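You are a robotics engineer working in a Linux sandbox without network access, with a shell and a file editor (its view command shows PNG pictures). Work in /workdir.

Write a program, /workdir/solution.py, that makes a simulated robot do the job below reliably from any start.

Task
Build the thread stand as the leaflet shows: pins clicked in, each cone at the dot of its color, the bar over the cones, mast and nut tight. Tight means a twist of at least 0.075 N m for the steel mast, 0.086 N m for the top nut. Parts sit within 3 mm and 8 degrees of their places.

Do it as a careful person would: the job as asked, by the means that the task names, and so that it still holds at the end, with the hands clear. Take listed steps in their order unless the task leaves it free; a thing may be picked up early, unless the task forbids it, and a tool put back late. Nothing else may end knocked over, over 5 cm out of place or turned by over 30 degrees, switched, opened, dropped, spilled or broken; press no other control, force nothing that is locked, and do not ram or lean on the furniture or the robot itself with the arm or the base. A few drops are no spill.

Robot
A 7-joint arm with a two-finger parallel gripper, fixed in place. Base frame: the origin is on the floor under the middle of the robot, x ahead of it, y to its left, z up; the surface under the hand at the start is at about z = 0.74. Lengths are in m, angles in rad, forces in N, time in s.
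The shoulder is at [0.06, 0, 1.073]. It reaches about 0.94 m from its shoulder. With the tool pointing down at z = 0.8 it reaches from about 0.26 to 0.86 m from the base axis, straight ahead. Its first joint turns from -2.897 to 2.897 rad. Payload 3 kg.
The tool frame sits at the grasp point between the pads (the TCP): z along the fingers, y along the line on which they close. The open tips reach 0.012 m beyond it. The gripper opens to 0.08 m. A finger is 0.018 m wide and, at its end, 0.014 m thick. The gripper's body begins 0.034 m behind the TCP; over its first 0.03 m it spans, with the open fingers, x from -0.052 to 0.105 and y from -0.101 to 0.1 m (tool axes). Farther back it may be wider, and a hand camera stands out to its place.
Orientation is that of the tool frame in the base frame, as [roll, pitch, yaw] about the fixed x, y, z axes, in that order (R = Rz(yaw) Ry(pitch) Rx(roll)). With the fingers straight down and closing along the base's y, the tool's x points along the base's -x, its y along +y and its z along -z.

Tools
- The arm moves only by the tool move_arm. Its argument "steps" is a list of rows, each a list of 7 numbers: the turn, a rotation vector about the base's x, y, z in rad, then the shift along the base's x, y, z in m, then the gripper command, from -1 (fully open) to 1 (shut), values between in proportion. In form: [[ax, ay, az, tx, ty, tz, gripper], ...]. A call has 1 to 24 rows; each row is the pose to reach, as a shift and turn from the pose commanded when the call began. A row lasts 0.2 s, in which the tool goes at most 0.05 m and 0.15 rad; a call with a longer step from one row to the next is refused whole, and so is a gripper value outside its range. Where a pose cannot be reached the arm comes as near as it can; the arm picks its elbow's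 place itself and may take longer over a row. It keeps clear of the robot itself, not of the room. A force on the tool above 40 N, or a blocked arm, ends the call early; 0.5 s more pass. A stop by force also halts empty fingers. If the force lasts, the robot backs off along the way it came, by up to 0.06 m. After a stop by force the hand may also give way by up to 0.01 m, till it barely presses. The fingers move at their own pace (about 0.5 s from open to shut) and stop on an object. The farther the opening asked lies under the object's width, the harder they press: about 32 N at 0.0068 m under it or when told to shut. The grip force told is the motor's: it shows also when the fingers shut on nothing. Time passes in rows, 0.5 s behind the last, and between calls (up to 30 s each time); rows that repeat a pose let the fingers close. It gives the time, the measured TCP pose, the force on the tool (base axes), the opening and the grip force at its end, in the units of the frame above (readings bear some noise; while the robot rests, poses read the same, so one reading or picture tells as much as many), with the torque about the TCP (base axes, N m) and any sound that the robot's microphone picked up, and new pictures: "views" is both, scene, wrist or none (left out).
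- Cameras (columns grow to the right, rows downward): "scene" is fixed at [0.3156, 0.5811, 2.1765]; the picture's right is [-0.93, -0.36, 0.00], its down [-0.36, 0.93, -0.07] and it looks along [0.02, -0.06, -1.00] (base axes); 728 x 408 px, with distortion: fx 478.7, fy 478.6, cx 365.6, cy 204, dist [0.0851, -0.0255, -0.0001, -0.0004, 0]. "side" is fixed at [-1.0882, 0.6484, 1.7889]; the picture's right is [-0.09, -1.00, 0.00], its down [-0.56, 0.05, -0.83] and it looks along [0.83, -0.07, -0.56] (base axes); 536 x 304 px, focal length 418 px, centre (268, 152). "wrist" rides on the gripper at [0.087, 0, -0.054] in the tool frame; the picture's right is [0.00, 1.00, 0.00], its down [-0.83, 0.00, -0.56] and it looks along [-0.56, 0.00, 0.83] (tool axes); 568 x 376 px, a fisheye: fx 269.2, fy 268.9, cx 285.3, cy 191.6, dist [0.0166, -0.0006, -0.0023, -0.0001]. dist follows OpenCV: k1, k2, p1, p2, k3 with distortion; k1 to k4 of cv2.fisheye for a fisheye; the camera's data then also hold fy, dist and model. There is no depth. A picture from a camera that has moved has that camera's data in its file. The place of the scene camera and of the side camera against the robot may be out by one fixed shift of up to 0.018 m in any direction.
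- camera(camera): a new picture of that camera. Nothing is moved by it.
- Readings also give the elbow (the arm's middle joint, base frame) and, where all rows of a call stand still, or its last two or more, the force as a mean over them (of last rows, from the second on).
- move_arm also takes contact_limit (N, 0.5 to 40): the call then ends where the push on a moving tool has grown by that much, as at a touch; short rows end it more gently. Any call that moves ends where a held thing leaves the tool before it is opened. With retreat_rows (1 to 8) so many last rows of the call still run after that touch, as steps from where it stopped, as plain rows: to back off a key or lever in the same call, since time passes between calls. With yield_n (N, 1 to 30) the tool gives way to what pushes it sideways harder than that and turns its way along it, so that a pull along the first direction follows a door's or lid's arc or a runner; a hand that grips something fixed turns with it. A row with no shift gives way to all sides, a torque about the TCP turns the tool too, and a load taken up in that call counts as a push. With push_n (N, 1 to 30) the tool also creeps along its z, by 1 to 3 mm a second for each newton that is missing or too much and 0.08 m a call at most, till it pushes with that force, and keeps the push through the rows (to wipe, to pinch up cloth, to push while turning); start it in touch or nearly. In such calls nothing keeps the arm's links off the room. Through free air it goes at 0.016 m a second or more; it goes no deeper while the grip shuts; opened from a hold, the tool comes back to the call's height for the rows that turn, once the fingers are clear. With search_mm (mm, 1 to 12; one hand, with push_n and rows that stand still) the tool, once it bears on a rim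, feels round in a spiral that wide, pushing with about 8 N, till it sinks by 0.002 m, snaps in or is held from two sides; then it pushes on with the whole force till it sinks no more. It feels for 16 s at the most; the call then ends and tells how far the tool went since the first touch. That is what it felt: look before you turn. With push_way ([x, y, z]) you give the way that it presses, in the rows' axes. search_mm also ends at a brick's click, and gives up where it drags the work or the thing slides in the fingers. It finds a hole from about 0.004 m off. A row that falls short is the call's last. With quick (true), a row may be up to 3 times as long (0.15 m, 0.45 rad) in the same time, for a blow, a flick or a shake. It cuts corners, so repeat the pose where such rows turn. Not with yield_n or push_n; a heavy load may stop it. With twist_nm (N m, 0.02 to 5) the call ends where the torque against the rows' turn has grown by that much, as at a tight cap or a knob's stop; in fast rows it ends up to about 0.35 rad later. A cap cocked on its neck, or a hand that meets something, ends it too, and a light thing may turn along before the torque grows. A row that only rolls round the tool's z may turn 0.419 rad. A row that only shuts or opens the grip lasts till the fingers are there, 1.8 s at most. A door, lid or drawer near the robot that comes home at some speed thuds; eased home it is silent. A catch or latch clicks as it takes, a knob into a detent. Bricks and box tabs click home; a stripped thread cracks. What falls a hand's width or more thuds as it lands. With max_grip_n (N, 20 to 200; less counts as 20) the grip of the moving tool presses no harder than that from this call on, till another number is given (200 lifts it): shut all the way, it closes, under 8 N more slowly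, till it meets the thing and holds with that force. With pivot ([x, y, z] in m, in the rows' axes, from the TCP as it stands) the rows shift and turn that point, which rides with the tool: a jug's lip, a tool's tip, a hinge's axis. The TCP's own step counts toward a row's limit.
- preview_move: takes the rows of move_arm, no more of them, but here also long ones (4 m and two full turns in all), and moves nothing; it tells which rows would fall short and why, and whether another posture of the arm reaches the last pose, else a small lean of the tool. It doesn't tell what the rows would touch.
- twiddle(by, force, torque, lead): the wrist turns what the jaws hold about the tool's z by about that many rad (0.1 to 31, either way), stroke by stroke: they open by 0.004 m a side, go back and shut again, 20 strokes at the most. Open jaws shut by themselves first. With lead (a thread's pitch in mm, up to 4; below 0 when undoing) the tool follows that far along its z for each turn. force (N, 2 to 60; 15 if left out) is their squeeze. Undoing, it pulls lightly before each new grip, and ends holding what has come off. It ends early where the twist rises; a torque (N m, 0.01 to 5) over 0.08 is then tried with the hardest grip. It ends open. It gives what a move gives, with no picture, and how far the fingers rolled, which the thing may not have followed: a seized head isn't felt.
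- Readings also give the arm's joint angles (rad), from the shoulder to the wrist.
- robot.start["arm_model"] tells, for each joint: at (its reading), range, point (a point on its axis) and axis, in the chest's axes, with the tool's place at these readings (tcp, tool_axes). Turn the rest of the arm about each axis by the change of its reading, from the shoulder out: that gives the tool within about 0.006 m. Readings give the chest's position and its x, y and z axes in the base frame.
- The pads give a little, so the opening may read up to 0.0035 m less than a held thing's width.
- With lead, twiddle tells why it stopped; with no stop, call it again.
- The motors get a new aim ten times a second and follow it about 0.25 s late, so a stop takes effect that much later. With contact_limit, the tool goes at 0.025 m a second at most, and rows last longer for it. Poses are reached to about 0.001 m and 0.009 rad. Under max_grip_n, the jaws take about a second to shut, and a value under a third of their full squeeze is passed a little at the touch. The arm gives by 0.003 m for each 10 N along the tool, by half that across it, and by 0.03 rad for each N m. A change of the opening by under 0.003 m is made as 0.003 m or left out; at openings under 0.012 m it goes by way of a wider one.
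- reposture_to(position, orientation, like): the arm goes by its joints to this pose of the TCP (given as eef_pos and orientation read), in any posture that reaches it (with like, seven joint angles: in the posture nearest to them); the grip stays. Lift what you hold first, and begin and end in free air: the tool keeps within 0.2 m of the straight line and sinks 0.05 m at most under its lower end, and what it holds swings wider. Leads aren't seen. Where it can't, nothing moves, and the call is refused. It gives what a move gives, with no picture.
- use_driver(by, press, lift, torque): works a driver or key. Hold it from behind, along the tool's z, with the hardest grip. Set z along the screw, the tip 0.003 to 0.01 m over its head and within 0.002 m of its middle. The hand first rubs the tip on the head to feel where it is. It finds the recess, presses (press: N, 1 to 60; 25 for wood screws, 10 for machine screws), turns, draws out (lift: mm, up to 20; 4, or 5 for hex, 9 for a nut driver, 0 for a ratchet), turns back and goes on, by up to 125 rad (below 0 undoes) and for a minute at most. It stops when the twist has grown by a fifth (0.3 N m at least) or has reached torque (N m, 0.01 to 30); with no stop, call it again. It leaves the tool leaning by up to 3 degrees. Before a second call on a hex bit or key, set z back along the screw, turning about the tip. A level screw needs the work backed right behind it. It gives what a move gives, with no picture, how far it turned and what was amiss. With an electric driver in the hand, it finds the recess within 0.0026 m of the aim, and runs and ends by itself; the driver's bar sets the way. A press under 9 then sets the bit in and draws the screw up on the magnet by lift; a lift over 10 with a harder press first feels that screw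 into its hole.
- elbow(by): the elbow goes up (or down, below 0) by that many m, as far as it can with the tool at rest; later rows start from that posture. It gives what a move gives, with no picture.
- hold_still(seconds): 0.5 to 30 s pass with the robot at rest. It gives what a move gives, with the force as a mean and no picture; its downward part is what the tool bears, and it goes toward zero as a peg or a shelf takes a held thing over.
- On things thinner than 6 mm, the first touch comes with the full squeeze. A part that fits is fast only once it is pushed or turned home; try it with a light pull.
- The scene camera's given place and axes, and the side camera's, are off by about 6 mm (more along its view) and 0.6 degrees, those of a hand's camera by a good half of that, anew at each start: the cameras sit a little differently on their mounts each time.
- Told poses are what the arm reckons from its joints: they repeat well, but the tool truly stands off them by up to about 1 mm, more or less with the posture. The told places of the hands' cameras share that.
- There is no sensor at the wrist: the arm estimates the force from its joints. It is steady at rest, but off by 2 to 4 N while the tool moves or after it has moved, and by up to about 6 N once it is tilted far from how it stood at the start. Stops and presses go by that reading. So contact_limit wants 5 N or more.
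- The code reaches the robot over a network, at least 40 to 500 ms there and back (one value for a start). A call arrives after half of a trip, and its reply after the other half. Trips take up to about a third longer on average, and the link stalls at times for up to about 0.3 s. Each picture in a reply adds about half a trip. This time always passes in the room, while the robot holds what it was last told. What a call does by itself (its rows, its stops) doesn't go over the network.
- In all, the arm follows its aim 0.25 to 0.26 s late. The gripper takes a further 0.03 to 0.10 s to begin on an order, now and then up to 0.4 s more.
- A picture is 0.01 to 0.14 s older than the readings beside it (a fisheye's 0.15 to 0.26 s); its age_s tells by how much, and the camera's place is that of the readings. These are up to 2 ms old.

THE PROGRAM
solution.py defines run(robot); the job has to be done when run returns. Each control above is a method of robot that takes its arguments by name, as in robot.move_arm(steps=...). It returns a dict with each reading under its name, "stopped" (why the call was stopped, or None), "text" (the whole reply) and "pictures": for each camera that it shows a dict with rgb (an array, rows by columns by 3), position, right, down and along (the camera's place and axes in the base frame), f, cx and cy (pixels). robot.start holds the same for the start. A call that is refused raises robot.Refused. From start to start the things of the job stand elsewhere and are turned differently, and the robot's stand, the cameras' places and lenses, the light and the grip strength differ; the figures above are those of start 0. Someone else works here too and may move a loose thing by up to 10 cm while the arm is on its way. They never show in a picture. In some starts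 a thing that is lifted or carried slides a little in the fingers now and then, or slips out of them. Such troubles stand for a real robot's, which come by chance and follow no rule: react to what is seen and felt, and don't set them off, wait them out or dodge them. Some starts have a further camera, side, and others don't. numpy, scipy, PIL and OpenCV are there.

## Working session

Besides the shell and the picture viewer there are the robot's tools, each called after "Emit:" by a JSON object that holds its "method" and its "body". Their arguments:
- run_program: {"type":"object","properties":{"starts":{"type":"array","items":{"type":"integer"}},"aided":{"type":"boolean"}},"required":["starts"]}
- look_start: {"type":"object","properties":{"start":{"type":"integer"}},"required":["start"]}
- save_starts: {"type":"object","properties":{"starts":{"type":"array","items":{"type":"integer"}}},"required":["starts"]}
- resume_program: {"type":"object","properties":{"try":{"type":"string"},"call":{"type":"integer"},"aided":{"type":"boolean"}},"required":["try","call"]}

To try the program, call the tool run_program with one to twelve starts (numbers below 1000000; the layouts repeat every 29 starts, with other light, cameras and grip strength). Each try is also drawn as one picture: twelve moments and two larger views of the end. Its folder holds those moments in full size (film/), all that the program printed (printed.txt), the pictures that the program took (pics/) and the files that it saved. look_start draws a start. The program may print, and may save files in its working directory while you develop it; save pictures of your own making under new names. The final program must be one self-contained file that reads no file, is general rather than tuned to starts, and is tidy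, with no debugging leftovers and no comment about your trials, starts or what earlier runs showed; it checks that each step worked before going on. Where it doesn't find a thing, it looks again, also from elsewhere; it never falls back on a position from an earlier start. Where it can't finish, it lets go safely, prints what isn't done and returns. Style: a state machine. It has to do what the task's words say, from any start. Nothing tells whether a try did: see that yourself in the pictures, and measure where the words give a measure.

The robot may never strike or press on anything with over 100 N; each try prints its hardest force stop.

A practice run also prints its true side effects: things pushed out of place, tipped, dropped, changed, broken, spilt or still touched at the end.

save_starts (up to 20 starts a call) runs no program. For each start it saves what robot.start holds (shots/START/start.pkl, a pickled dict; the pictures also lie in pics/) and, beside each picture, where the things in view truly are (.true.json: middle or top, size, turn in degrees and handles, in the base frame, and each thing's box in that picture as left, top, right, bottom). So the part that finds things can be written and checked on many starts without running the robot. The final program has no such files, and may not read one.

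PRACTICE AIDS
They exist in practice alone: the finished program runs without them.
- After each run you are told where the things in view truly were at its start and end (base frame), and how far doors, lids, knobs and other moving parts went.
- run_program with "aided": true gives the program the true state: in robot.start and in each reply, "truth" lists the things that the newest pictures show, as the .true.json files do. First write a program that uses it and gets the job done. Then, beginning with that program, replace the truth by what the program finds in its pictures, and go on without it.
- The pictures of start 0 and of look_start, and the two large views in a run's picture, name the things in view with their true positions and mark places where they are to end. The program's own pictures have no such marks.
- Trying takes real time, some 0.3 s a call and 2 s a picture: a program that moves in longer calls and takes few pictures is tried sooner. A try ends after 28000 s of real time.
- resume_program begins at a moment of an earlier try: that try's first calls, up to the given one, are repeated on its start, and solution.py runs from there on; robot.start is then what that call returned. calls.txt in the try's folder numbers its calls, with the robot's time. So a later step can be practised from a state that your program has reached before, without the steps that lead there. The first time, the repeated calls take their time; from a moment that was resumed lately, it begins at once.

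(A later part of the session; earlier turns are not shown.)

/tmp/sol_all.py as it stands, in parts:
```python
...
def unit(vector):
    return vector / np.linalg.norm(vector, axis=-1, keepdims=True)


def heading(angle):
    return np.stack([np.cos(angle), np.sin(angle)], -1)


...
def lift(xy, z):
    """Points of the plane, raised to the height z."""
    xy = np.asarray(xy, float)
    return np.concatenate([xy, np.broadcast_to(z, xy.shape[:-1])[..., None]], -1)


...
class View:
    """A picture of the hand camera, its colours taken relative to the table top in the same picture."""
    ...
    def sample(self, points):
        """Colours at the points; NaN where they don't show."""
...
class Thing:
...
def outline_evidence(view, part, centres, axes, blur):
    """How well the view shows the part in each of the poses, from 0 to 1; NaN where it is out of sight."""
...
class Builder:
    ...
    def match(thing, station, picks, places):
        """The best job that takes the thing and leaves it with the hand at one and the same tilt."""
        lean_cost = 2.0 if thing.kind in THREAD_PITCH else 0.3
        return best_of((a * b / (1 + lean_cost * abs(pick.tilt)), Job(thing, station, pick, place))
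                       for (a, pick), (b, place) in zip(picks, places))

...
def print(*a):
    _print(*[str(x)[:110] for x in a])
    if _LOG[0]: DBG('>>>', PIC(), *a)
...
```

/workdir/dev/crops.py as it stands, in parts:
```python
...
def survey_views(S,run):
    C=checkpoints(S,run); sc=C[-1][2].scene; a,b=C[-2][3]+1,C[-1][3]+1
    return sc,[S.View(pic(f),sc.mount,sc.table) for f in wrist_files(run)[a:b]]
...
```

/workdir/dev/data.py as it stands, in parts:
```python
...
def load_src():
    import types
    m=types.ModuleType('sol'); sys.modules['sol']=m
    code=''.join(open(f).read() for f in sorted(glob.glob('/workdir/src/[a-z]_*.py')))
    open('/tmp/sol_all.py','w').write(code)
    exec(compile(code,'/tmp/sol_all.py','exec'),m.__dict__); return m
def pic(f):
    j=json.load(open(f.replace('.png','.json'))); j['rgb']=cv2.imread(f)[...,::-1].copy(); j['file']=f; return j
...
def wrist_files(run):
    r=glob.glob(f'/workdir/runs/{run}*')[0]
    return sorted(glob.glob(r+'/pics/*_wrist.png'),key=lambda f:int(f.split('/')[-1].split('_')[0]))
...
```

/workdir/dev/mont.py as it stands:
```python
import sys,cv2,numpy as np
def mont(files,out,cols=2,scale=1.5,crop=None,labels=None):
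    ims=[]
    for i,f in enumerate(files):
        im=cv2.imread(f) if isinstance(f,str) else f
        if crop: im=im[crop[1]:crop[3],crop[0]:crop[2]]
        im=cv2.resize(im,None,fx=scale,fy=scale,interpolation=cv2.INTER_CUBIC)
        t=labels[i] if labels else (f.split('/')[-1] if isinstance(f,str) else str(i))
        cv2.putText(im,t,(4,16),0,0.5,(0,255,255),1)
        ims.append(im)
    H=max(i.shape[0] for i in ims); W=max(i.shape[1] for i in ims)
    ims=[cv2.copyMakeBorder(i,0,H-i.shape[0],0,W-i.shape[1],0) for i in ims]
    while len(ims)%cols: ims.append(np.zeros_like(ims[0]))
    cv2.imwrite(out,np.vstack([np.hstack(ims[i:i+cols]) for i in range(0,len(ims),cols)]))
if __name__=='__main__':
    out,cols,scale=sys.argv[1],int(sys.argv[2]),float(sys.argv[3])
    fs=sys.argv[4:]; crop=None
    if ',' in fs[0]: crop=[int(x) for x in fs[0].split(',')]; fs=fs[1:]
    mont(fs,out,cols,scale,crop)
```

```bash
cd /workdir && cat src/c_find.py && cat src/d_measure.py
```

```text
# ---------------------------------------------------------------- finding the parts

@dataclass(eq=False)
class Thing:
    kind: str
    xy: np.ndarray
    yaw: float = 0.0
    foot: float = TABLE                     # height of its underside
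    colour: np.ndarray = None
    lean: float = 0.0                       # of its axis, from the upright toward its yaw
    fallen: bool = False

    @property
    def axis(self):
        return lift(np.sin(self.lean) * heading(self.yaw), np.cos(self.lean))

    def on_axis(self, height):
        return lift(self.xy, self.foot) + np.multiply.outer(height, self.axis)

    def at(self, along, across=0.0):
        """A point given in the thing's own axes."""
        return self.xy + np.stack(np.broadcast_arrays(along, across), -1) @ turn2(self.yaw).T

    def own(self, xy):
        """A point of the table, in the thing's own axes."""
        return (xy - self.xy) @ turn2(self.yaw)

    def covers(self, xy, margin):
        """Whether the point lies on this base, rack, bar or leaflet, or within the margin round it."""
        along, across = self.own(xy).T
        if self.kind == "leaflet":
            return (np.abs(along) < LEAFLET_SIZE[0] / 2 + margin) & (-margin < across) & (across < 0.4)
        return (np.abs(along) < SIZE[self.kind][0] / 2 + margin) & (np.abs(across) < SIZE[self.kind][1] / 2 + margin)

    @property
    def top(self):
        return self.foot + HEIGHT[self.kind]


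SIGHT_HEIGHT = {"pad": 0.006, "holder": 0.032, "cone": 0.113, "nut": 0.009}


def likeness(kind, ring):
    """Above 0 where a round part of this kind shows. ring(r) gives the colours round each place."""
    centre = ring(0.0)[0]
    if kind == "cone":
        tube, yarn = ring(0.009)[..., 0], ring(0.015)[..., 0]
        dimmest = np.sort(tube, 0)[1]
        return np.minimum.reduce([dimmest - centre[..., 0] - 0.6, dimmest + 0.15,
                                  tube.mean(0) - yarn.mean(0) - 0.2])
    if kind == "holder":
        rim, around = ring(0.008), ring(0.034)
        grey = rim.mean(0)
        table = np.sort(around[..., 1], 0)[2]
        return np.minimum.reduce([rim[..., 0].min(0) - centre[..., 0] - 0.4, grey[..., 0] + 0.9,
                                  10 * (grey[..., 1] - 0.06), 10 * (0.45 - grey[..., 1]),
                                  10 * (0.3 - np.abs(grey[..., 2])), 10 * (0.14 - table)])
    if kind == "pad":
        felt, around = ring(0.019), ring(0.036)[..., 2]
        return np.minimum(felt[..., 2].min(0) - np.maximum(np.sort(around, 0)[-2], 0.1) - 0.2,
                          felt[..., 0].mean(0) - centre[..., 0] - 0.1)
    cap, around = ring(0.007), ring(0.025)[..., 2]
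    return np.minimum(cap[..., 2].min(0) - np.maximum(np.sort(around, 0)[-2], 0.1) - 0.15,
                      centre[..., 0] - cap[..., 0].mean(0) + 0.3)


def sightings(view, kind, near=None, reach=0.4, foot=TABLE):
    """Places where one view shows a round part of this kind, the likeliest first."""
    cell, z = 0.002, foot + SIGHT_HEIGHT[kind]
    near = view.position[:2] if near is None else near
    steps = np.arange(-reach - 0.04, reach + 0.04, cell)
    places = np.dstack(np.meshgrid(steps, steps)) + near
    colours = view.sample(lift(places, z))

    def ring(radius):
        shifts = np.round(circle(8) * radius / cell).astype(int) if radius else [(0, 0)]
        return np.array([np.roll(colours, (-dy, -dx), (0, 1)) for dx, dy in shifts])

    score = np.nan_to_num(likeness(kind, ring), nan=-1.0)
    score[np.abs(places - near).max(-1) > reach] = -1.0
    count, labels = cv2.connectedComponents((score > 0).astype(np.uint8))
    found = []
    for label in range(1, count):
        weights = score[labels == label]
        found.append((weights.max(), weights @ places[labels == label] / weights.sum()))
    return [xy for _, xy in sorted(found, key=lambda item: -item[0])]


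def faces(view, points):
    """Whether the view looks steeply enough at the points, and has them all in the picture."""
    offset = points - view.position
    steep = np.linalg.norm(offset[..., :2], axis=-1) < -1.1 * offset[..., 2]
    return bool(np.all(steep & view.project(points)[1]))


def ramp(values, low, high):
    return np.clip((values - low) / (high - low), 0.0, 1.0)


def material(kind, colours):
    """From 0 to 1: how much the colours are those of the plate, the leaflet, the rack or the bar."""
    light, warmth, redness = np.moveaxis(colours, -1, 0)
    if kind == "rack":
        return (ramp(warmth, 0.4, 0.55) * ramp(warmth, 1.25, 1.1) * ramp(redness, 0.6, 0.5)
                * ramp(light, -0.8, -0.6))
    if kind == "bar":
        return ramp(light, -0.25, -0.6) * ramp(np.abs(redness), 0.45, 0.3) * ramp(warmth, -0.1, 0.05)
    return ramp(light, 0.0, 0.2) * ramp(warmth, 0.06, 0.16) * ramp(warmth, 0.7, 0.55)


def table_outline(plan):
    """The corners of as much of the table top as the plan shows."""
    bare = (plan.seen & (np.abs(plan.colours[..., 1:]).max(-1) < 0.1)).astype(np.uint8)
    _, labels, stats, _ = cv2.connectedComponentsWithStats(cv2.morphologyEx(bare, cv2.MORPH_OPEN, np.ones((7, 7))))
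    cells = np.argwhere(labels == 1 + stats[1:, cv2.CC_STAT_AREA].argmax())[:, ::-1]
    return cv2.convexHull((plan.corner + plan.cell * cells).astype(np.float32))


def stencils(kind, along, across):
    """Two sets of weights over a thing's own plane: on it, and on the bare table round it."""
    if kind == "leaflet":
        half_length, half_width = LEAFLET_SIZE[0] / 2, 0.012
        across = across - half_width
    else:
        half_length, half_width = np.array(SIZE[kind]) / 2
    past_end, past_side = np.abs(along) - half_length, np.abs(across) - half_width
    gap = 0.010 if kind == "rack" else 0.002
    inside = (past_end < 0) & (past_side < 0)
    ends = (past_end > gap) & (past_end < gap + 0.014) & (past_side < 0)
    sides = (past_side > gap) & (past_side < gap + 0.014) & (past_end < 0)
    if kind == "leaflet":
        sides &= across < 0
    return inside / inside.sum(), 0.35 * ends / ends.sum() + 0.65 * sides / sides.sum()


def find_long(plan, kind, avoid=(), least=0.25):
    """The best fit of a thing's outline in a plan, or None."""
    shrink = 2
    cell = plan.cell * shrink
    stuff = material(kind, plan.colours)
    bare = ramp(np.abs(plan.colours[..., 1]), 0.25, 0.1) * (1 - stuff) * plan.seen
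    for thing in avoid:
        length, width = np.array(SIZE[thing.kind]) / 2 + 0.012
        corners = thing.at(length * np.array([1, 1, -1, -1]), width * np.array([1, -1, -1, 1]))
        cv2.fillConvexPoly(stuff, np.round((corners - plan.corner) / plan.cell).astype(np.int32), 0.0)
    maps = [cv2.blur(image.astype(np.float32), (3, 3))[::shrink, ::shrink] for image in (stuff, bare)]
    half = int((0.24 if kind == "leaflet" else SIZE[kind][0] / 2 + 0.04) / cell)
    grid = np.dstack(np.meshgrid(*[np.arange(-half, half + 1) * cell] * 2))
    best, found = least, None
    for yaw in np.radians(np.arange(0, 360 if kind == "leaflet" else 180, 2)):
        weights = stencils(kind, *np.moveaxis(grid @ turn2(yaw), -1, 0))
        on, off = (cv2.filter2D(image, -1, kernel.astype(np.float32), borderType=cv2.BORDER_CONSTANT)
                   for image, kernel in zip(maps, weights))
        _, score, _, (column, row) = cv2.minMaxLoc(on * on * off)
        if score > best:
            best, found = score, Thing(kind, plan.place(column * shrink, row * shrink), yaw)
    return found


# ---------------------------------------------------------------- measuring them

BRIGHTNESS, REDNESS, ANY_COLOUR = np.array([1.0, 0, 0]), np.array([0, 0, 1.0]), np.ones(3)


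def find_spot(view, xy, z, radius, reach, channels, least=0.3):
    """The middle of a round mark (a hole, a dot, an eyelet) within reach of xy, or None."""
    steps = np.linspace(-reach, reach, 2 * int(np.ceil(4 * reach / radius)) + 1)
    places = np.dstack(np.meshgrid(steps, steps)).reshape(-1, 1, 2) + xy
    inner = view.sample(lift(places + 0.7 * radius * circle(8), z)) * channels
    outer = view.sample(lift(places + 1.45 * radius * circle(8), z)) * channels
    step = inner - outer
    mean = step.mean(1, keepdims=True)
    contrast = np.sort((step * mean).sum(-1) / np.maximum(np.linalg.norm(mean, axis=-1), 1e-6), 1)[:, :3].mean(1)
    contrast = np.nan_to_num(contrast)
    if contrast.max() < least:
        return None
    centre, spokes = places[contrast.argmax(), 0], circle(32)
    radii = radius * np.linspace(1.5, 0.4, 23)
    for _ in range(3):
        profile = view.sample(lift(centre + spokes[:, None] * radii[:, None], z)) * channels
        if not np.isfinite(profile).all():
            return None
        change = np.linalg.norm(profile - profile[:, :2].mean(1, keepdims=True), axis=-1)
        change /= np.maximum(change.max(1, keepdims=True), 1e-6)
        index = np.maximum((change > 0.5).argmax(1), 1)
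        before, after = change[np.arange(32), index - 1], change[np.arange(32), index]
        edge = radii[index - 1] + (radii[1] - radii[0]) * (0.5 - before) / np.maximum(after - before, 1e-3)
        terms, weights = np.c_[spokes, np.ones(32)], np.ones(32)
        for _ in range(5):
            fit = np.linalg.lstsq(terms * weights[:, None], edge * weights, rcond=None)[0]
            error = np.abs(terms @ fit - edge)
            weights = 1 / np.sqrt(1 + (error / (0.1 * radius)) ** 2)
        centre = centre + fit[:2]
    is_round = 0.6 * radius < fit[2] < 1.35 * radius and np.percentile(error, 75) < 0.15 * radius
    return centre if is_round and np.abs(centre - xy).max() < reach + 0.3 * radius else None


def measure_round(view, thing, reach=0.006):
    """Where a pad, holder, cone or nut stands, by its hole or, for the nut, by its outline."""
    if thing.kind == "nut":
        return find_spot(view, thing.xy, thing.foot + HEIGHT["nut"] / 2, RADIUS["nut"], reach, REDNESS, 0.15)
    hole = {"pad": 0.0058, "holder": 0.0049, "cone": 0.0067}[thing.kind]
    return find_spot(view, thing.xy, thing.top, hole, reach, BRIGHTNESS, 0.2)


def find_round(views, kind):
    """Round parts that stand on the table: those on which views from different places agree."""
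    z = TABLE + SIGHT_HEIGHT[kind]
    seen = [(index, xy) for index, view in enumerate(views) for xy in sightings(view, kind)
            if faces(view, lift(xy, z))]
    found = []
    while seen:
        places = np.array([xy for _, xy in seen])
        close = np.linalg.norm(places[:, None] - places, axis=-1) < 0.007
        group = close[close.sum(1).argmax()]
        xy = np.median(places[group], 0)
        voters = {index for (index, _), member in zip(seen, group) if member}
        seen = [item for item in seen if np.linalg.norm(item[1] - xy) > 0.012]
        possible = sum(faces(view, lift(xy + 0.036 * circle(8), z)) for view in views)
        spread = np.ptp([views[index].position for index in voters], axis=0).max()
        if len(voters) >= max(2, 0.4 * possible) and spread > 0.08:
            measured = [measure_round(views[index], Thing(kind, xy)) for index in voters]
            measured = np.array([place for place in measured if place is not None]).reshape(-1, 2)
            if len(measured) >= 2 and np.sort(np.linalg.norm(measured - np.median(measured, 0), axis=1))[1] < 0.002:
                found.append(Thing(kind, np.median(measured, 0)))
    return found


def fit_rigid(thing, marks):
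    """The thing, shifted and turned so that its marks (own place, measured place) agree; or None."""
    while len(marks) >= 3:
        own, measured = (np.array(side) for side in zip(*marks))
        a, b = own - own.mean(0), measured - measured.mean(0)
        yaw = np.arctan2((a[:, 0] * b[:, 1] - a[:, 1] * b[:, 0]).sum(), (a * b).sum())
        fitted = Thing(thing.kind, measured.mean(0) - turn2(yaw) @ own.mean(0), yaw, thing.foot)
        errors = np.linalg.norm(fitted.at(*own.T) - measured, axis=1)
        if errors.max() < 0.0015:
            return fitted if np.ptp(own[:, 0]) > 0.1 else None
        marks = [mark for mark, error in zip(marks, errors) if error < errors.max()]
    return None


def base_marks(view, base, reach, holes=STATIONS):
    """The colour dots and the open holes of the plate that the view shows."""
    wanted = [((x, DOT_OFFSET), 0.007, ANY_COLOUR) for x in STATIONS] + [((x, 0.0), 0.0035, BRIGHTNESS) for x in holes]
    marks = [(own, find_spot(view, base.at(*own), PLATE, radius, reach, channels)) for own, radius, channels in wanted]
    return [mark for mark in marks if mark[1] is not None]


def bar_marks(view, bar, reach):
    marks = [((x, 0.0), find_spot(view, bar.at(x), bar.top, 0.005, reach, BRIGHTNESS)) for x in STATIONS]
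    return [mark for mark in marks if mark[1] is not None]


def orient_base(views, base):
    """The base, turned so that its dots lie on the side where the views show them; or None."""
    options = [Thing("base", base.xy, base.yaw + turn) for turn in (0.0, np.pi)]
    counts = [sum(len(base_marks(view, option, 0.012, ())) for view in views) for option in options]
    return options[int(np.argmax(counts))] if max(counts) >= 3 + 2 * min(counts) else None


def calibrate(views, base, mount):
    """How the camera sits on the hand, and where the base is, from the plate's marks in all views."""
    for reach in (0.014, 0.003):
        marks = [(view, base_marks(view, base, reach)) for view in views]
        marks = [(view, np.array([own for own, _ in found]),
                  view.project(lift([xy for _, xy in found], PLATE))[0]) for view, found in marks if len(found) >= 3]
        if len(marks) < 4:
            return None

        def errors(x):
            plate = Thing("base", x[6:8], x[8])
            parts = [x[:3] / 0.02, x[3:6] / 0.05]
            for view, own, pixels in marks:
                view.remount(x[:6])
                parts.append((view.project(lift(plate.at(*own.T), PLATE))[0] - pixels).ravel())
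            return np.concatenate(parts)

        result = least_squares(errors, np.r_[mount, base.xy, base.yaw], loss="soft_l1", f_scale=0.4, x_scale=0.001)
        mount, base = result.x[:6], Thing("base", result.x[6:8], result.x[8])
        for view in views:
            view.remount(mount)
    return (mount, base) if np.median(np.abs(result.fun)) < 0.6 else None


def rod_evidence(views, places, radius, low, high):
    """How well the two edges of an upright rod at each place show, from 0 to 1, over the views."""
    heights = np.linspace(low, high, 9)[:, None, None]
    offsets = np.array([-radius - 0.0015, -radius + 0.0015, radius - 0.0015, radius + 0.0015])[:, None, None]
    total, weights = 0.0, 1e-6
    for view in views:
        way = places - view.position[:2]
        distance = np.linalg.norm(way, axis=-1)
        across = way[:, ::-1] * [-1, 1] / np.maximum(distance, 1e-6)[:, None]
        colours = view.sample(lift(np.broadcast_to(places + offsets * across, (9, 4, len(places), 2)), heights))
        steps = np.linalg.norm((colours[:, [0, 3]] - colours[:, [1, 2]]) * [1.0, 2.0, 1.0], axis=-1)
        edges = np.tanh(steps / 0.5)
        shown = np.isfinite(edges).all(1)
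        sides = np.where(shown[:, None], edges, 0.0).sum(0) / np.maximum(shown.sum(0), 1)
        weight = shown.mean(0) * ramp(distance / (view.position[2] - low), 0.15, 0.35)
        total, weights = total + weight * np.sqrt(sides[0] * sides[1]), weights + weight
    return total / weights


def find_rod(views, xy, radius, low, high, reach=0.005):
    """An upright rod within reach of xy, from views that see it from different sides, and its evidence."""
    steps = np.arange(-reach, reach + 1e-6, 0.0005)
    places = np.dstack(np.meshgrid(steps, steps)).reshape(-1, 2) + xy
    evidence = rod_evidence(views, places, radius, low, high)
    weights = np.maximum(evidence - 0.85 * evidence.max(), 1e-9)
    weights *= np.linalg.norm(places - places[evidence.argmax()], axis=1) < 0.003
    return weights @ places / weights.sum(), evidence.max()


# A rod's radius, and the heights between which it shows best
ROD_IN_RACK = {"pin": (RADIUS["pin"], RACK + 0.008, RACK + 0.052),
               "mast": (RADIUS["mast"], RACK + 0.075, RACK + 0.165)}


def find_rods(views, rack, has_mast):
    """The rack, placed more closely by the rods that stand in it, and those rods."""
    cell, half_length, half_width = 0.001, 0.12, 0.035
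    along, across = np.meshgrid(np.arange(-half_length, half_length, cell), np.arange(-half_width, half_width, cell))
    places = rack.at(along, across).reshape(-1, 2)
    views = [view for view in views if faces(view, lift(rack.xy, RACK))]
    slots = [("pin", x) for x in RACK_PINS] + [("mast", RACK_MAST)] * has_mast
    maps = {kind: rod_evidence(views, places, *ROD_IN_RACK[kind]).reshape(along.shape) for kind in ROD_IN_RACK}
    shifts, turns = np.arange(-0.016, 0.0161, cell), np.radians(np.arange(-8, 8.1, 0.5))
    dx, dy, turn = np.meshgrid(shifts, shifts, np.r_[turns, turns + np.pi])
    score = -np.hypot(dx, dy)
    for kind, x in slots:
        column = np.round((dx + x * np.cos(turn) + half_length) / cell).astype(int)
        row = np.round((dy + x * np.sin(turn) + half_width) / cell).astype(int)
        score += maps[kind][row, column] ** 2
    best = np.unravel_index(score.argmax(), score.shape)
    rack = Thing("rack", rack.at(dx[best], dy[best]), rack.yaw + turn[best])
    rods = []
    for kind, x in slots:
        xy, evidence = find_rod(views, rack.at(x), *ROD_IN_RACK[kind], reach=0.003)
        if evidence > 0.4:
            rods.append(Thing(kind, xy, rack.yaw, TABLE + 0.006))
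    return rack, rods


def yarn_colour(views, cone):
    samples = []
    for view in views:
        slant = np.linalg.norm(cone.xy - view.position[:2]) / (view.position[2] - cone.top)
        if 0.3 < slant < 1.2:
            samples.extend(view.sample(lift(np.tile(cone.xy, (5, 1)), cone.foot + np.linspace(0.03, 0.06, 5))))
    return middle(np.array(samples)) if samples else np.full(3, np.nan)


def plate_colour(views, base, along, across):
    points = lift(base.at(along, across) + 0.003 * circle(8), PLATE)
    return middle(np.concatenate([view.sample(points) for view in views]))


def colour_gap(yarn, dot):
    """How unlike a cone's yarn and a dot are, by hue; both are given relative to the white plate."""
    if not np.linalg.norm(yarn[1:]) > 0.3:
        return np.pi
    return abs(wrap(np.arctan2(yarn[2], yarn[1]) - np.arctan2(dot[2], dot[1])))


def felt_pixels(view, pad):
    """Which pixels the pad fills for certain, its hole aside."""
    area = np.zeros(view.colours.shape[:2], np.uint8)
    for radius, value in ((RADIUS["pad"] + 0.002, 1), (0.011, 0)):
        rims = np.concatenate([lift(pad.xy + radius * circle(32), z) for z in (pad.foot, pad.top)])
        cv2.fillConvexPoly(area, cv2.convexHull(view.project(rims)[0].astype(np.int32)), value)
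    red = cv2.erode((view.redness() > 0.35).astype(np.uint8), np.ones((5, 5), np.uint8))
    return (area & red) > 0


def find_felt(views, known):
    """A pad that does not lie flat on the table: the reddest disc apart from the known things, or None."""
    best, found = 0.6, None
    for z in np.arange(TABLE + 0.008, RACK + 0.012, 0.006):
        plan = Plan(views, z)
        red = ramp(plan.colours[..., 2], 0.45, 0.7).astype(np.float32)
        for thing in known:
            centre = np.round((thing.xy - plan.corner) / plan.cell).astype(int)
            cv2.circle(red, centre.tolist(), round(RADIUS[thing.kind] / plan.cell), 0.0, -1)
        disc = cv2.getStructuringElement(cv2.MORPH_ELLIPSE, (25, 25)).astype(np.float32)
        _, score, _, (column, row) = cv2.minMaxLoc(cv2.filter2D(red, -1, disc / disc.sum()))
        if score > best:
            best, found = score, Thing("pad", plan.place(column, row), foot=max(z - HEIGHT["pad"], TABLE + 0.004))
    return found
```

```bash
cd /workdir && cat dev/seek4.py dev/crops.py dev/resume.py dev/exp_drop.py dev/ed.py; ls runs | tail -30; nproc
```

```text
import sys,time,re; sys.path.insert(0,'/workdir/dev')
from crops import *
S=load_src(); rows=[]
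CASES=[('032_start10','033',[('pin',[0.498,0.525,0.759],-61,90),('pin',[0.632,0.385,0.758],48,90),('holder',[0.47,0.294,0.753],-98,99),('mast',[0.642,0.502,0.755],25,95),('cone',[0.694,0.377,0.762],79,95)]),
       ('032_start14','034',[('pin',[0.498,0.364,0.745],-48,90),('pin',[0.554,0.458,0.745],-30,90),('cone',[0.606,0.335,0.762],140,95),('pad',[0.259,0.637,0.763],227,50)])]
for run,close,L in CASES:
    sc,_=survey_views(S,run); F=wrist_files(close)
    for t in sc.things(): t.lean=0; t.fallen=False
    G={}
    for l in open(glob.glob(f'runs/{close}*')[0]+'/debug.txt'):
        m=re.match(r'close (\[.*\]).*/p(\d+)',l)
        if m: G.setdefault(m.group(1),[]).append(int(m.group(2)))
    for (kind,c,yaw,lean),idx in zip(L,G.values()):
        V=[S.View(pic(F[i]),sc.mount,sc.table,0.08) for i in idx]; t0=time.time()
        part=S.Thing(kind,np.zeros(2),np.radians(yaw+4),lean=np.radians(lean-3),colour=np.array([-1.05,0.1,-0.47] if '10' in run else [-0.82,-0.8,-0.2]),fallen=True)
        f=np.array(c)+[0.005,-0.006,0.003]-part.axis*S.HEIGHT[kind]/2; part.xy=f[:2]; part.foot=f[2]
        R=sc.refit(V,part); e,t=R[0]; cc=t.on_axis(S.HEIGHT[kind]/2)
        other=max([x for x,o in R if o.axis@t.axis<0],default=0)
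        print(kind,len(V),'%.0fs %.2f (flipped %.2f)'%(time.time()-t0,e,other),(cc-c)*1e3,'yaw %.1f lean %.1f'%tuple(np.degrees([t.yaw,t.lean])),yaw,lean)
        rows.append(crops(S,V,c,4,110,1,draw=lambda v:S.outline(kind,cc[None],t.axis[None],v.position)[0]))
rows.append(rows[0]*0)
cv2.imwrite('v/a.png',np.hstack([np.vstack(rows[:5]),np.vstack(rows[5:10])]))
import sys; sys.path.insert(0,'/workdir/dev')
from data import *
def survey_views(S,run):
    C=checkpoints(S,run); sc=C[-1][2].scene; a,b=C[-2][3]+1,C[-1][3]+1
    return sc,[S.View(pic(f),sc.mount,sc.table) for f in wrist_files(run)[a:b]]
def crops(S,V,p,n=5,half=45,scale=3,draw=None):
    p=np.array(p,float); out=[]
    W=[v for v in V if v.project(p[None])[1][0]]
    W=sorted(W,key=lambda v:np.linalg.norm(v.position-p))[:n]
    for v in W:
        u=v.project(p[None])[0][0].round().astype(int)
        im=np.pad(v.picture['rgb'][...,::-1],((half,half),(half,half),(0,0)))[u[1]:u[1]+2*half,u[0]:u[0]+2*half]
        im=cv2.resize(im,None,fx=scale,fy=scale,interpolation=cv2.INTER_CUBIC)
        if draw is not None:
            for q in (v.project(draw(v).reshape(-1,3))[0]-u+half+0.5)*scale-0.5: cv2.circle(im,tuple(np.round(q).astype(int).tolist()),1,(0,0,255),-1)
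        out.append(im)
    out+=[np.zeros((2*half*scale,2*half*scale,3),np.uint8)]*(n-len(out))
    return np.hstack(out)
def first_views(S,run,sc):
    import re
    r=glob.glob(f'/workdir/runs/{run}*')[0]; n=int(re.search(r'views (\d+)',open(r+'/debug.txt').read()).group(1))
    return [S.View(pic(f),sc.mount,sc.table) for f in wrist_files(run)[1:n+1]]
def tour_views(S,run):
    C=checkpoints(S,run); B=C[-1][2]; S._revive(B,glob.glob(f'/workdir/runs/{run}*')[0]); sc=B.scene; a=C[-2][3]+1
    V=[S.View(pic(f),sc.mount,sc.table,0.08) for f in wrist_files(run)[a:a+len(B.tour)]]
    for v,(_,e) in zip(V,B.tour): v.earlier=e
    return B,V
# usage: resume.py RUN [CALL [STATE] [experiment.py]] : builds solution.py that goes on from that checkpoint
import sys,pickle,glob,base64,zlib,subprocess
def states(run):
    f=open(glob.glob(f'/workdir/runs/{run}*')[0]+'/states.pkl','rb'); L=[]
    while True:
        try: L.append(pickle.load(f))
        except EOFError: return L
if __name__=='__main__':
    L=states(sys.argv[1])
    if len(sys.argv)<3: print(' '.join(f'{n}:{s[:4]}' for n,s,_,_ in L)); sys.exit()
    c=int(sys.argv[2]); want=[a for a in sys.argv[3:] if a.isupper()]
    item=[x for x in L if x[0]<=c and (not want or x[1]==want[0])][-1]
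    subprocess.run('/workdir/dev/build.sh')
    with open('/workdir/solution.py','a') as f:
        f.write('\n_RESUME = %r\n'%base64.b64encode(zlib.compress(pickle.dumps(item))))
        f.write('_ROOT = %r\n'%glob.glob(f'/workdir/runs/{sys.argv[1]}*')[0])
        for a in sys.argv[3:]:
            if a.startswith('until='): f.write(f'_UNTIL = {a[6:]}\n')
            if a.endswith('.py'): f.write(open(a).read())
    print('resume at call',item[0],item[1])

def EXPERIMENT(b):
    rng = np.random.default_rng(int(abs(b.arm.position).sum() * 1e6) % 100000)
    import os; DBG(os.getcwd(), os.path.exists('/workdir/runs/032_start10/pics'))
    b.explore()
    sc = b.scene
    for kind in ("mast", "pin", "pin", "holder", "cone", "pad", "nut"):
        try:
            x = rng.choice(PLACES[kind]); places = b.place_grips(kind, x, sc)
            things = [t for t in sc.loose if t.kind == kind]
            merit, b.job = best_of(b.match(t, x, b.pick_grips(t, sc.obstacles(but=t)), places) for t in things[:2])
            if not merit: continue
            _DROPS[kind, _CARRIES.get(kind, 0)] = rng.uniform(0.1, 0.85)
            DBG('==', kind, _DROPS)
            b.inspect(); b.pick(); b.carry()
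            b.let_go()
        except Setback as e:
            DBG('   setback', e)
            b.load = None
        b.arm.set_jaws(0.08); b.unwind()
    DBG('SURVEY', PIC())
    CHECKPOINT(b, State.SURVEY)
    b.survey()
    CHECKPOINT(b, State.CHOOSE)
import re
def sub(f,a,b,n=1):
    p='/workdir/src/'+f; s=open(p).read(); assert s.count(a)>=1,(f,a); assert n==0 or s.count(a)==n,(f,a,s.count(a)); open(p,'w').write(s.replace(a,b))
def between(f,a,b,new):
    p='/workdir/src/'+f; s=open(p).read(); i=s.index(a); j=s.index(b,i) if b else len(s); open(p,'w').write(s[:i]+new+s[j:])
022_start4
023_start17
024_start0
024_start11
024_start2
024_start9
025_start11
026_start11
027_start0
027_start11
027_start13
027_start2
027_start5
028_start2
029_start2
030_start11
031_start0
031_start11
031_start13
031_start2
031_start5
032_start10
032_start14
032_start15
033_start10
034_start14
035_start16
035_start20
035_start21
035_start22
2
```

```bash
cd /workdir && cat dev/data.py && time python3 dev/seek4.py
```

```text
import sys,glob,json,pickle,cv2,numpy as np
sys.path.insert(0,'/workdir/dev')
from mont import mont
def load_src():
    import types
    m=types.ModuleType('sol'); sys.modules['sol']=m
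    code=''.join(open(f).read() for f in sorted(glob.glob('/workdir/src/[a-z]_*.py')))
    open('/tmp/sol_all.py','w').write(code)
    exec(compile(code,'/tmp/sol_all.py','exec'),m.__dict__); return m
def pic(f):
    j=json.load(open(f.replace('.png','.json'))); j['rgb']=cv2.imread(f)[...,::-1].copy(); j['file']=f; return j
def pics(run,cam='wrist'):
    return [pic(f) for f in sorted(glob.glob(f'/workdir/runs/{run}/pics/*_{cam}.png'))]
def truth(start):
    T={}
    for f in glob.glob(f'/workdir/shots/{start%29}/pics/*.true.json'):
        j=json.load(open(f)); j=j if isinstance(j,list) else j.get('things',j)
        for t in j: T[(t['name'],tuple(t['centre']))]=t
    return list(T.values())
def tobgr(c):
    L,a,b=np.moveaxis(c,-1,0); r=L+(a+b)/3; 
    im=np.exp(np.dstack([r-a,r-b,r]))*np.array([170,150,125])
    return np.nan_to_num(im).clip(0,255).astype(np.uint8)
def wrist_files(run):
    r=glob.glob(f'/workdir/runs/{run}*')[0]
    return sorted(glob.glob(r+'/pics/*_wrist.png'),key=lambda f:int(f.split('/')[-1].split('_')[0]))
def replay(S,run,n=None,survey=True):
    """Builder after explore+survey from a run's pictures"""
    import re
    r=glob.glob(f'/workdir/runs/{run}*')[0]; st=int(r.split('start')[-1])
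    if n is None: n=int(re.search(r'views (\d+)',open((glob.glob(r+'/debug.txt')+[r+'/printed.txt'])[0]).read()).group(1))
    class R: pass
    F=wrist_files(run); rb=R(); rb.start=pickle.load(open(f'/workdir/shots/{st%29}/start.pkl','rb')); rb.start['pictures']['wrist']=pic(F[0]); B=S.Builder(rb)
    P=[pic(f) for f in F[1:n+1]]; B.table=np.median([S.table_colour(p) for p in P[:6]],0)
    V=[S.View(p,B.mount,B.table) for p in P]
    B.mount,B.base=S.calibrate(V,B.find_base(V),np.zeros(6))
    B.white=S.plate_colour(V,B.base,0.09,0.03); B.dots={x:S.plate_colour(V,B.base,x,-0.04)-B.white for x in S.STATIONS}; B.views=V; B.V=V
    B.get=lambda i:S.View(pic(F[i]),B.mount,B.table)
    if survey: B.survey()
    return B
def checkpoints(S,run):
    from resume import states
    return [(n,name,S._load(blob),p) for n,name,blob,p in states(run)]
pin 4 2s 0.26 (flipped 0.23) [ 3.22 10.53 24.11] yaw -47.2 lean 54.7 -61 90
pin 4 2s 0.55 (flipped 0.50) [-0.09  0.08 -0.04] yaw 47.7 lean 89.6 48 90
holder 4 1s 0.60 (flipped 0.36) [-0.31  0.05  2.08] yaw -97.0 lean 99.9 -98 99
mast 4 2s 0.54 (flipped 0.50) [ 0.82  0.86 -0.21] yaw 24.9 lean 95.9 25 95
cone 4 2s 0.46 (flipped 0.24) [0.04 1.28 1.32] yaw 79.0 lean 94.0 79 95
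pin 4 2s 0.50 (flipped 0.46) [ 0.07 -0.31  2.27] yaw -46.8 lean 87.5 -48 90
pin 4 2s 0.62 (flipped 0.55) [ 0.19  0.44 -1.72] yaw -29.9 lean 89.8 -30 90
cone 4 2s 0.53 (flipped 0.30) [-0.25 -0.21  0.41] yaw 139.1 lean 93.4 140 95
pad 4 1s 0.37 (flipped 0.37) [1.95 0.1  2.93] yaw -131.3 lean 48.0 227 50
real	0m20.007s
user	0m19.245s
sys	0m1.553s
```

View /workdir/v/a.png

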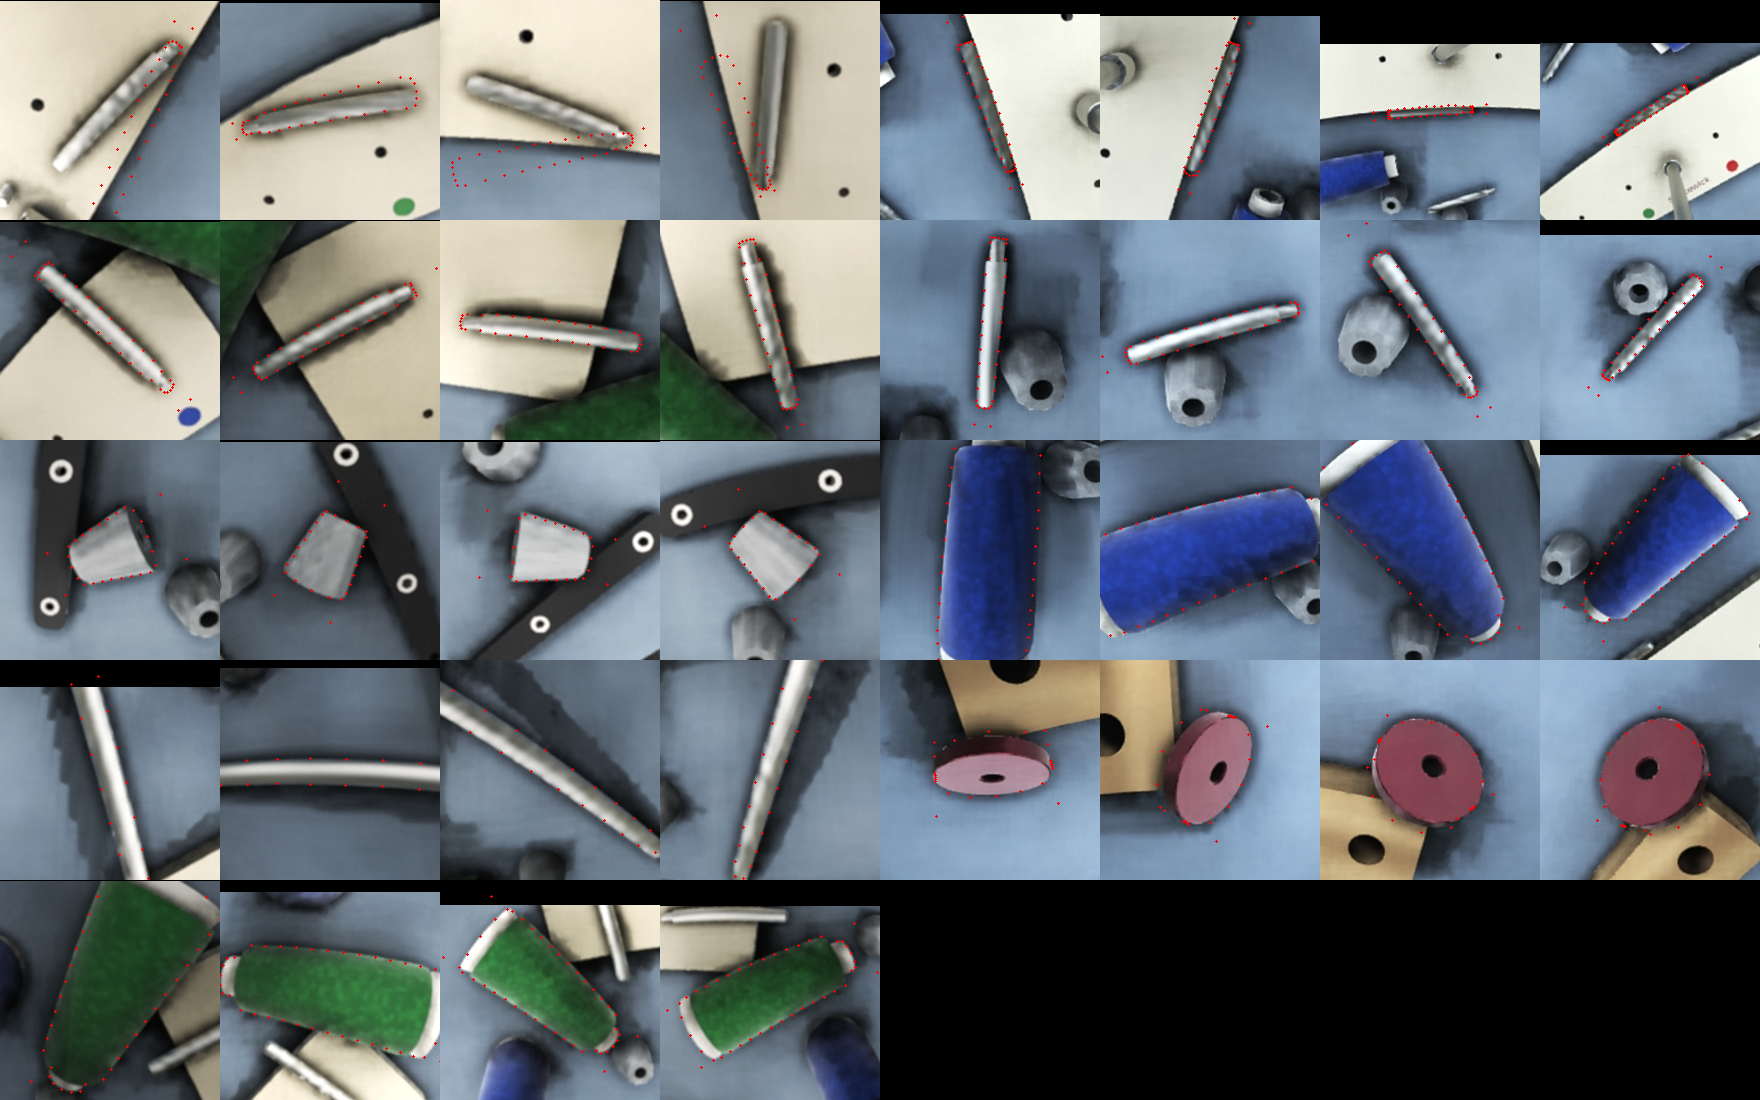

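```bash
cd /workdir && cat > dev/seek5.py <<'EOF'
import sys,time,re; sys.path.insert(0,'/workdir/dev')
from crops import *
S=load_src(); np.set_printoptions(precision=2,suppress=True,linewidth=200)
sc,_=survey_views(S,'032_start10'); F=wrist_files('033')
G={}
for l in open(glob.glob(f'runs/033*')[0]+'/debug.txt'):
    m=re.match(r'close (\[.*\]).*/p(\d+)',l)
    if m: G.setdefault(m.group(1),[]).append(int(m.group(2)))
idx=list(G.values())[0]
V=[S.View(pic(F[i]),sc.mount,sc.table,0.08) for i in idx]
part=S.Thing('pin',np.zeros(2))
g=np.mgrid[-6:7,-6:7,-6:7].reshape(3,-1).T
for flip in (0,180):
    c=np.array([0.498,0.525,0.7585])+np.c_[g[:,:2]*0.0005,0*g[:,0]]; a=S.lift(S.heading(np.radians(-61+flip+g[:,2]*0.5)),0.0)
    E=np.array([S.outline_evidence(v,part,c,a,0) for v in V]); i=E.mean(0).argmax(); print(g[i],E[:,i])
    if not flip: C,A=c[i],a[i]
for v in V:
    n=S.unit(np.cross(A,C-v.position)); o=np.arange(-10,10.1,1)*1e-3
    P=C+np.outer(o,n)[None]+np.linspace(-0.02,0.03,8)[:,None,None]*A
    s=v.sample(P); print(s.mean(0)[:,0]); print(s.mean(0)[:,1]); print()
EOF
python3 dev/seek5.py
```

```text
[0 0 1] [0.42 0.38 0.38 0.4 ]
[0 0 0] [0.39 0.36 0.37 0.35]
[ 0.15  0.02 -0.17 -0.43 -0.69 -0.29  0.22  0.34  0.36  0.31  0.22  0.11  0.02 -0.05 -0.2  -0.53 -0.42 -0.22 -0.03  0.1   0.2 ]
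[0.41 0.42 0.43 0.43 0.44 0.38 0.31 0.27 0.26 0.25 0.25 0.25 0.26 0.28 0.32 0.4  0.43 0.43 0.42 0.41 0.4 ]

[ 0.22  0.11 -0.08 -0.36 -0.64 -0.58  0.01  0.19  0.26  0.23  0.11 -0.01 -0.09 -0.11 -0.13 -0.29 -0.26 -0.11  0.06  0.18  0.26]
[0.4  0.42 0.43 0.44 0.43 0.43 0.35 0.3  0.27 0.26 0.25 0.26 0.27 0.3  0.32 0.41 0.45 0.45 0.43 0.41 0.39]

[ 0.17  0.04 -0.14 -0.36 -0.54 -0.6  -0.03  0.23  0.25  0.14 -0.06 -0.21 -0.25 -0.24 -0.25 -0.46 -0.54 -0.35 -0.13  0.05  0.18]
[0.43 0.45 0.45 0.45 0.44 0.44 0.35 0.3  0.27 0.27 0.27 0.28 0.31 0.32 0.34 0.4  0.45 0.46 0.46 0.45 0.43]

[ 0.35  0.26  0.11 -0.06 -0.22 -0.16  0.21  0.32  0.26  0.16  0.08  0.03 -0.   -0.03 -0.1  -0.59 -0.58 -0.28 -0.01  0.17  0.27]
[0.37 0.39 0.42 0.44 0.44 0.39 0.3  0.26 0.25 0.25 0.27 0.28 0.3  0.33 0.37 0.44 0.44 0.44 0.43 0.42 0.4 ]
```

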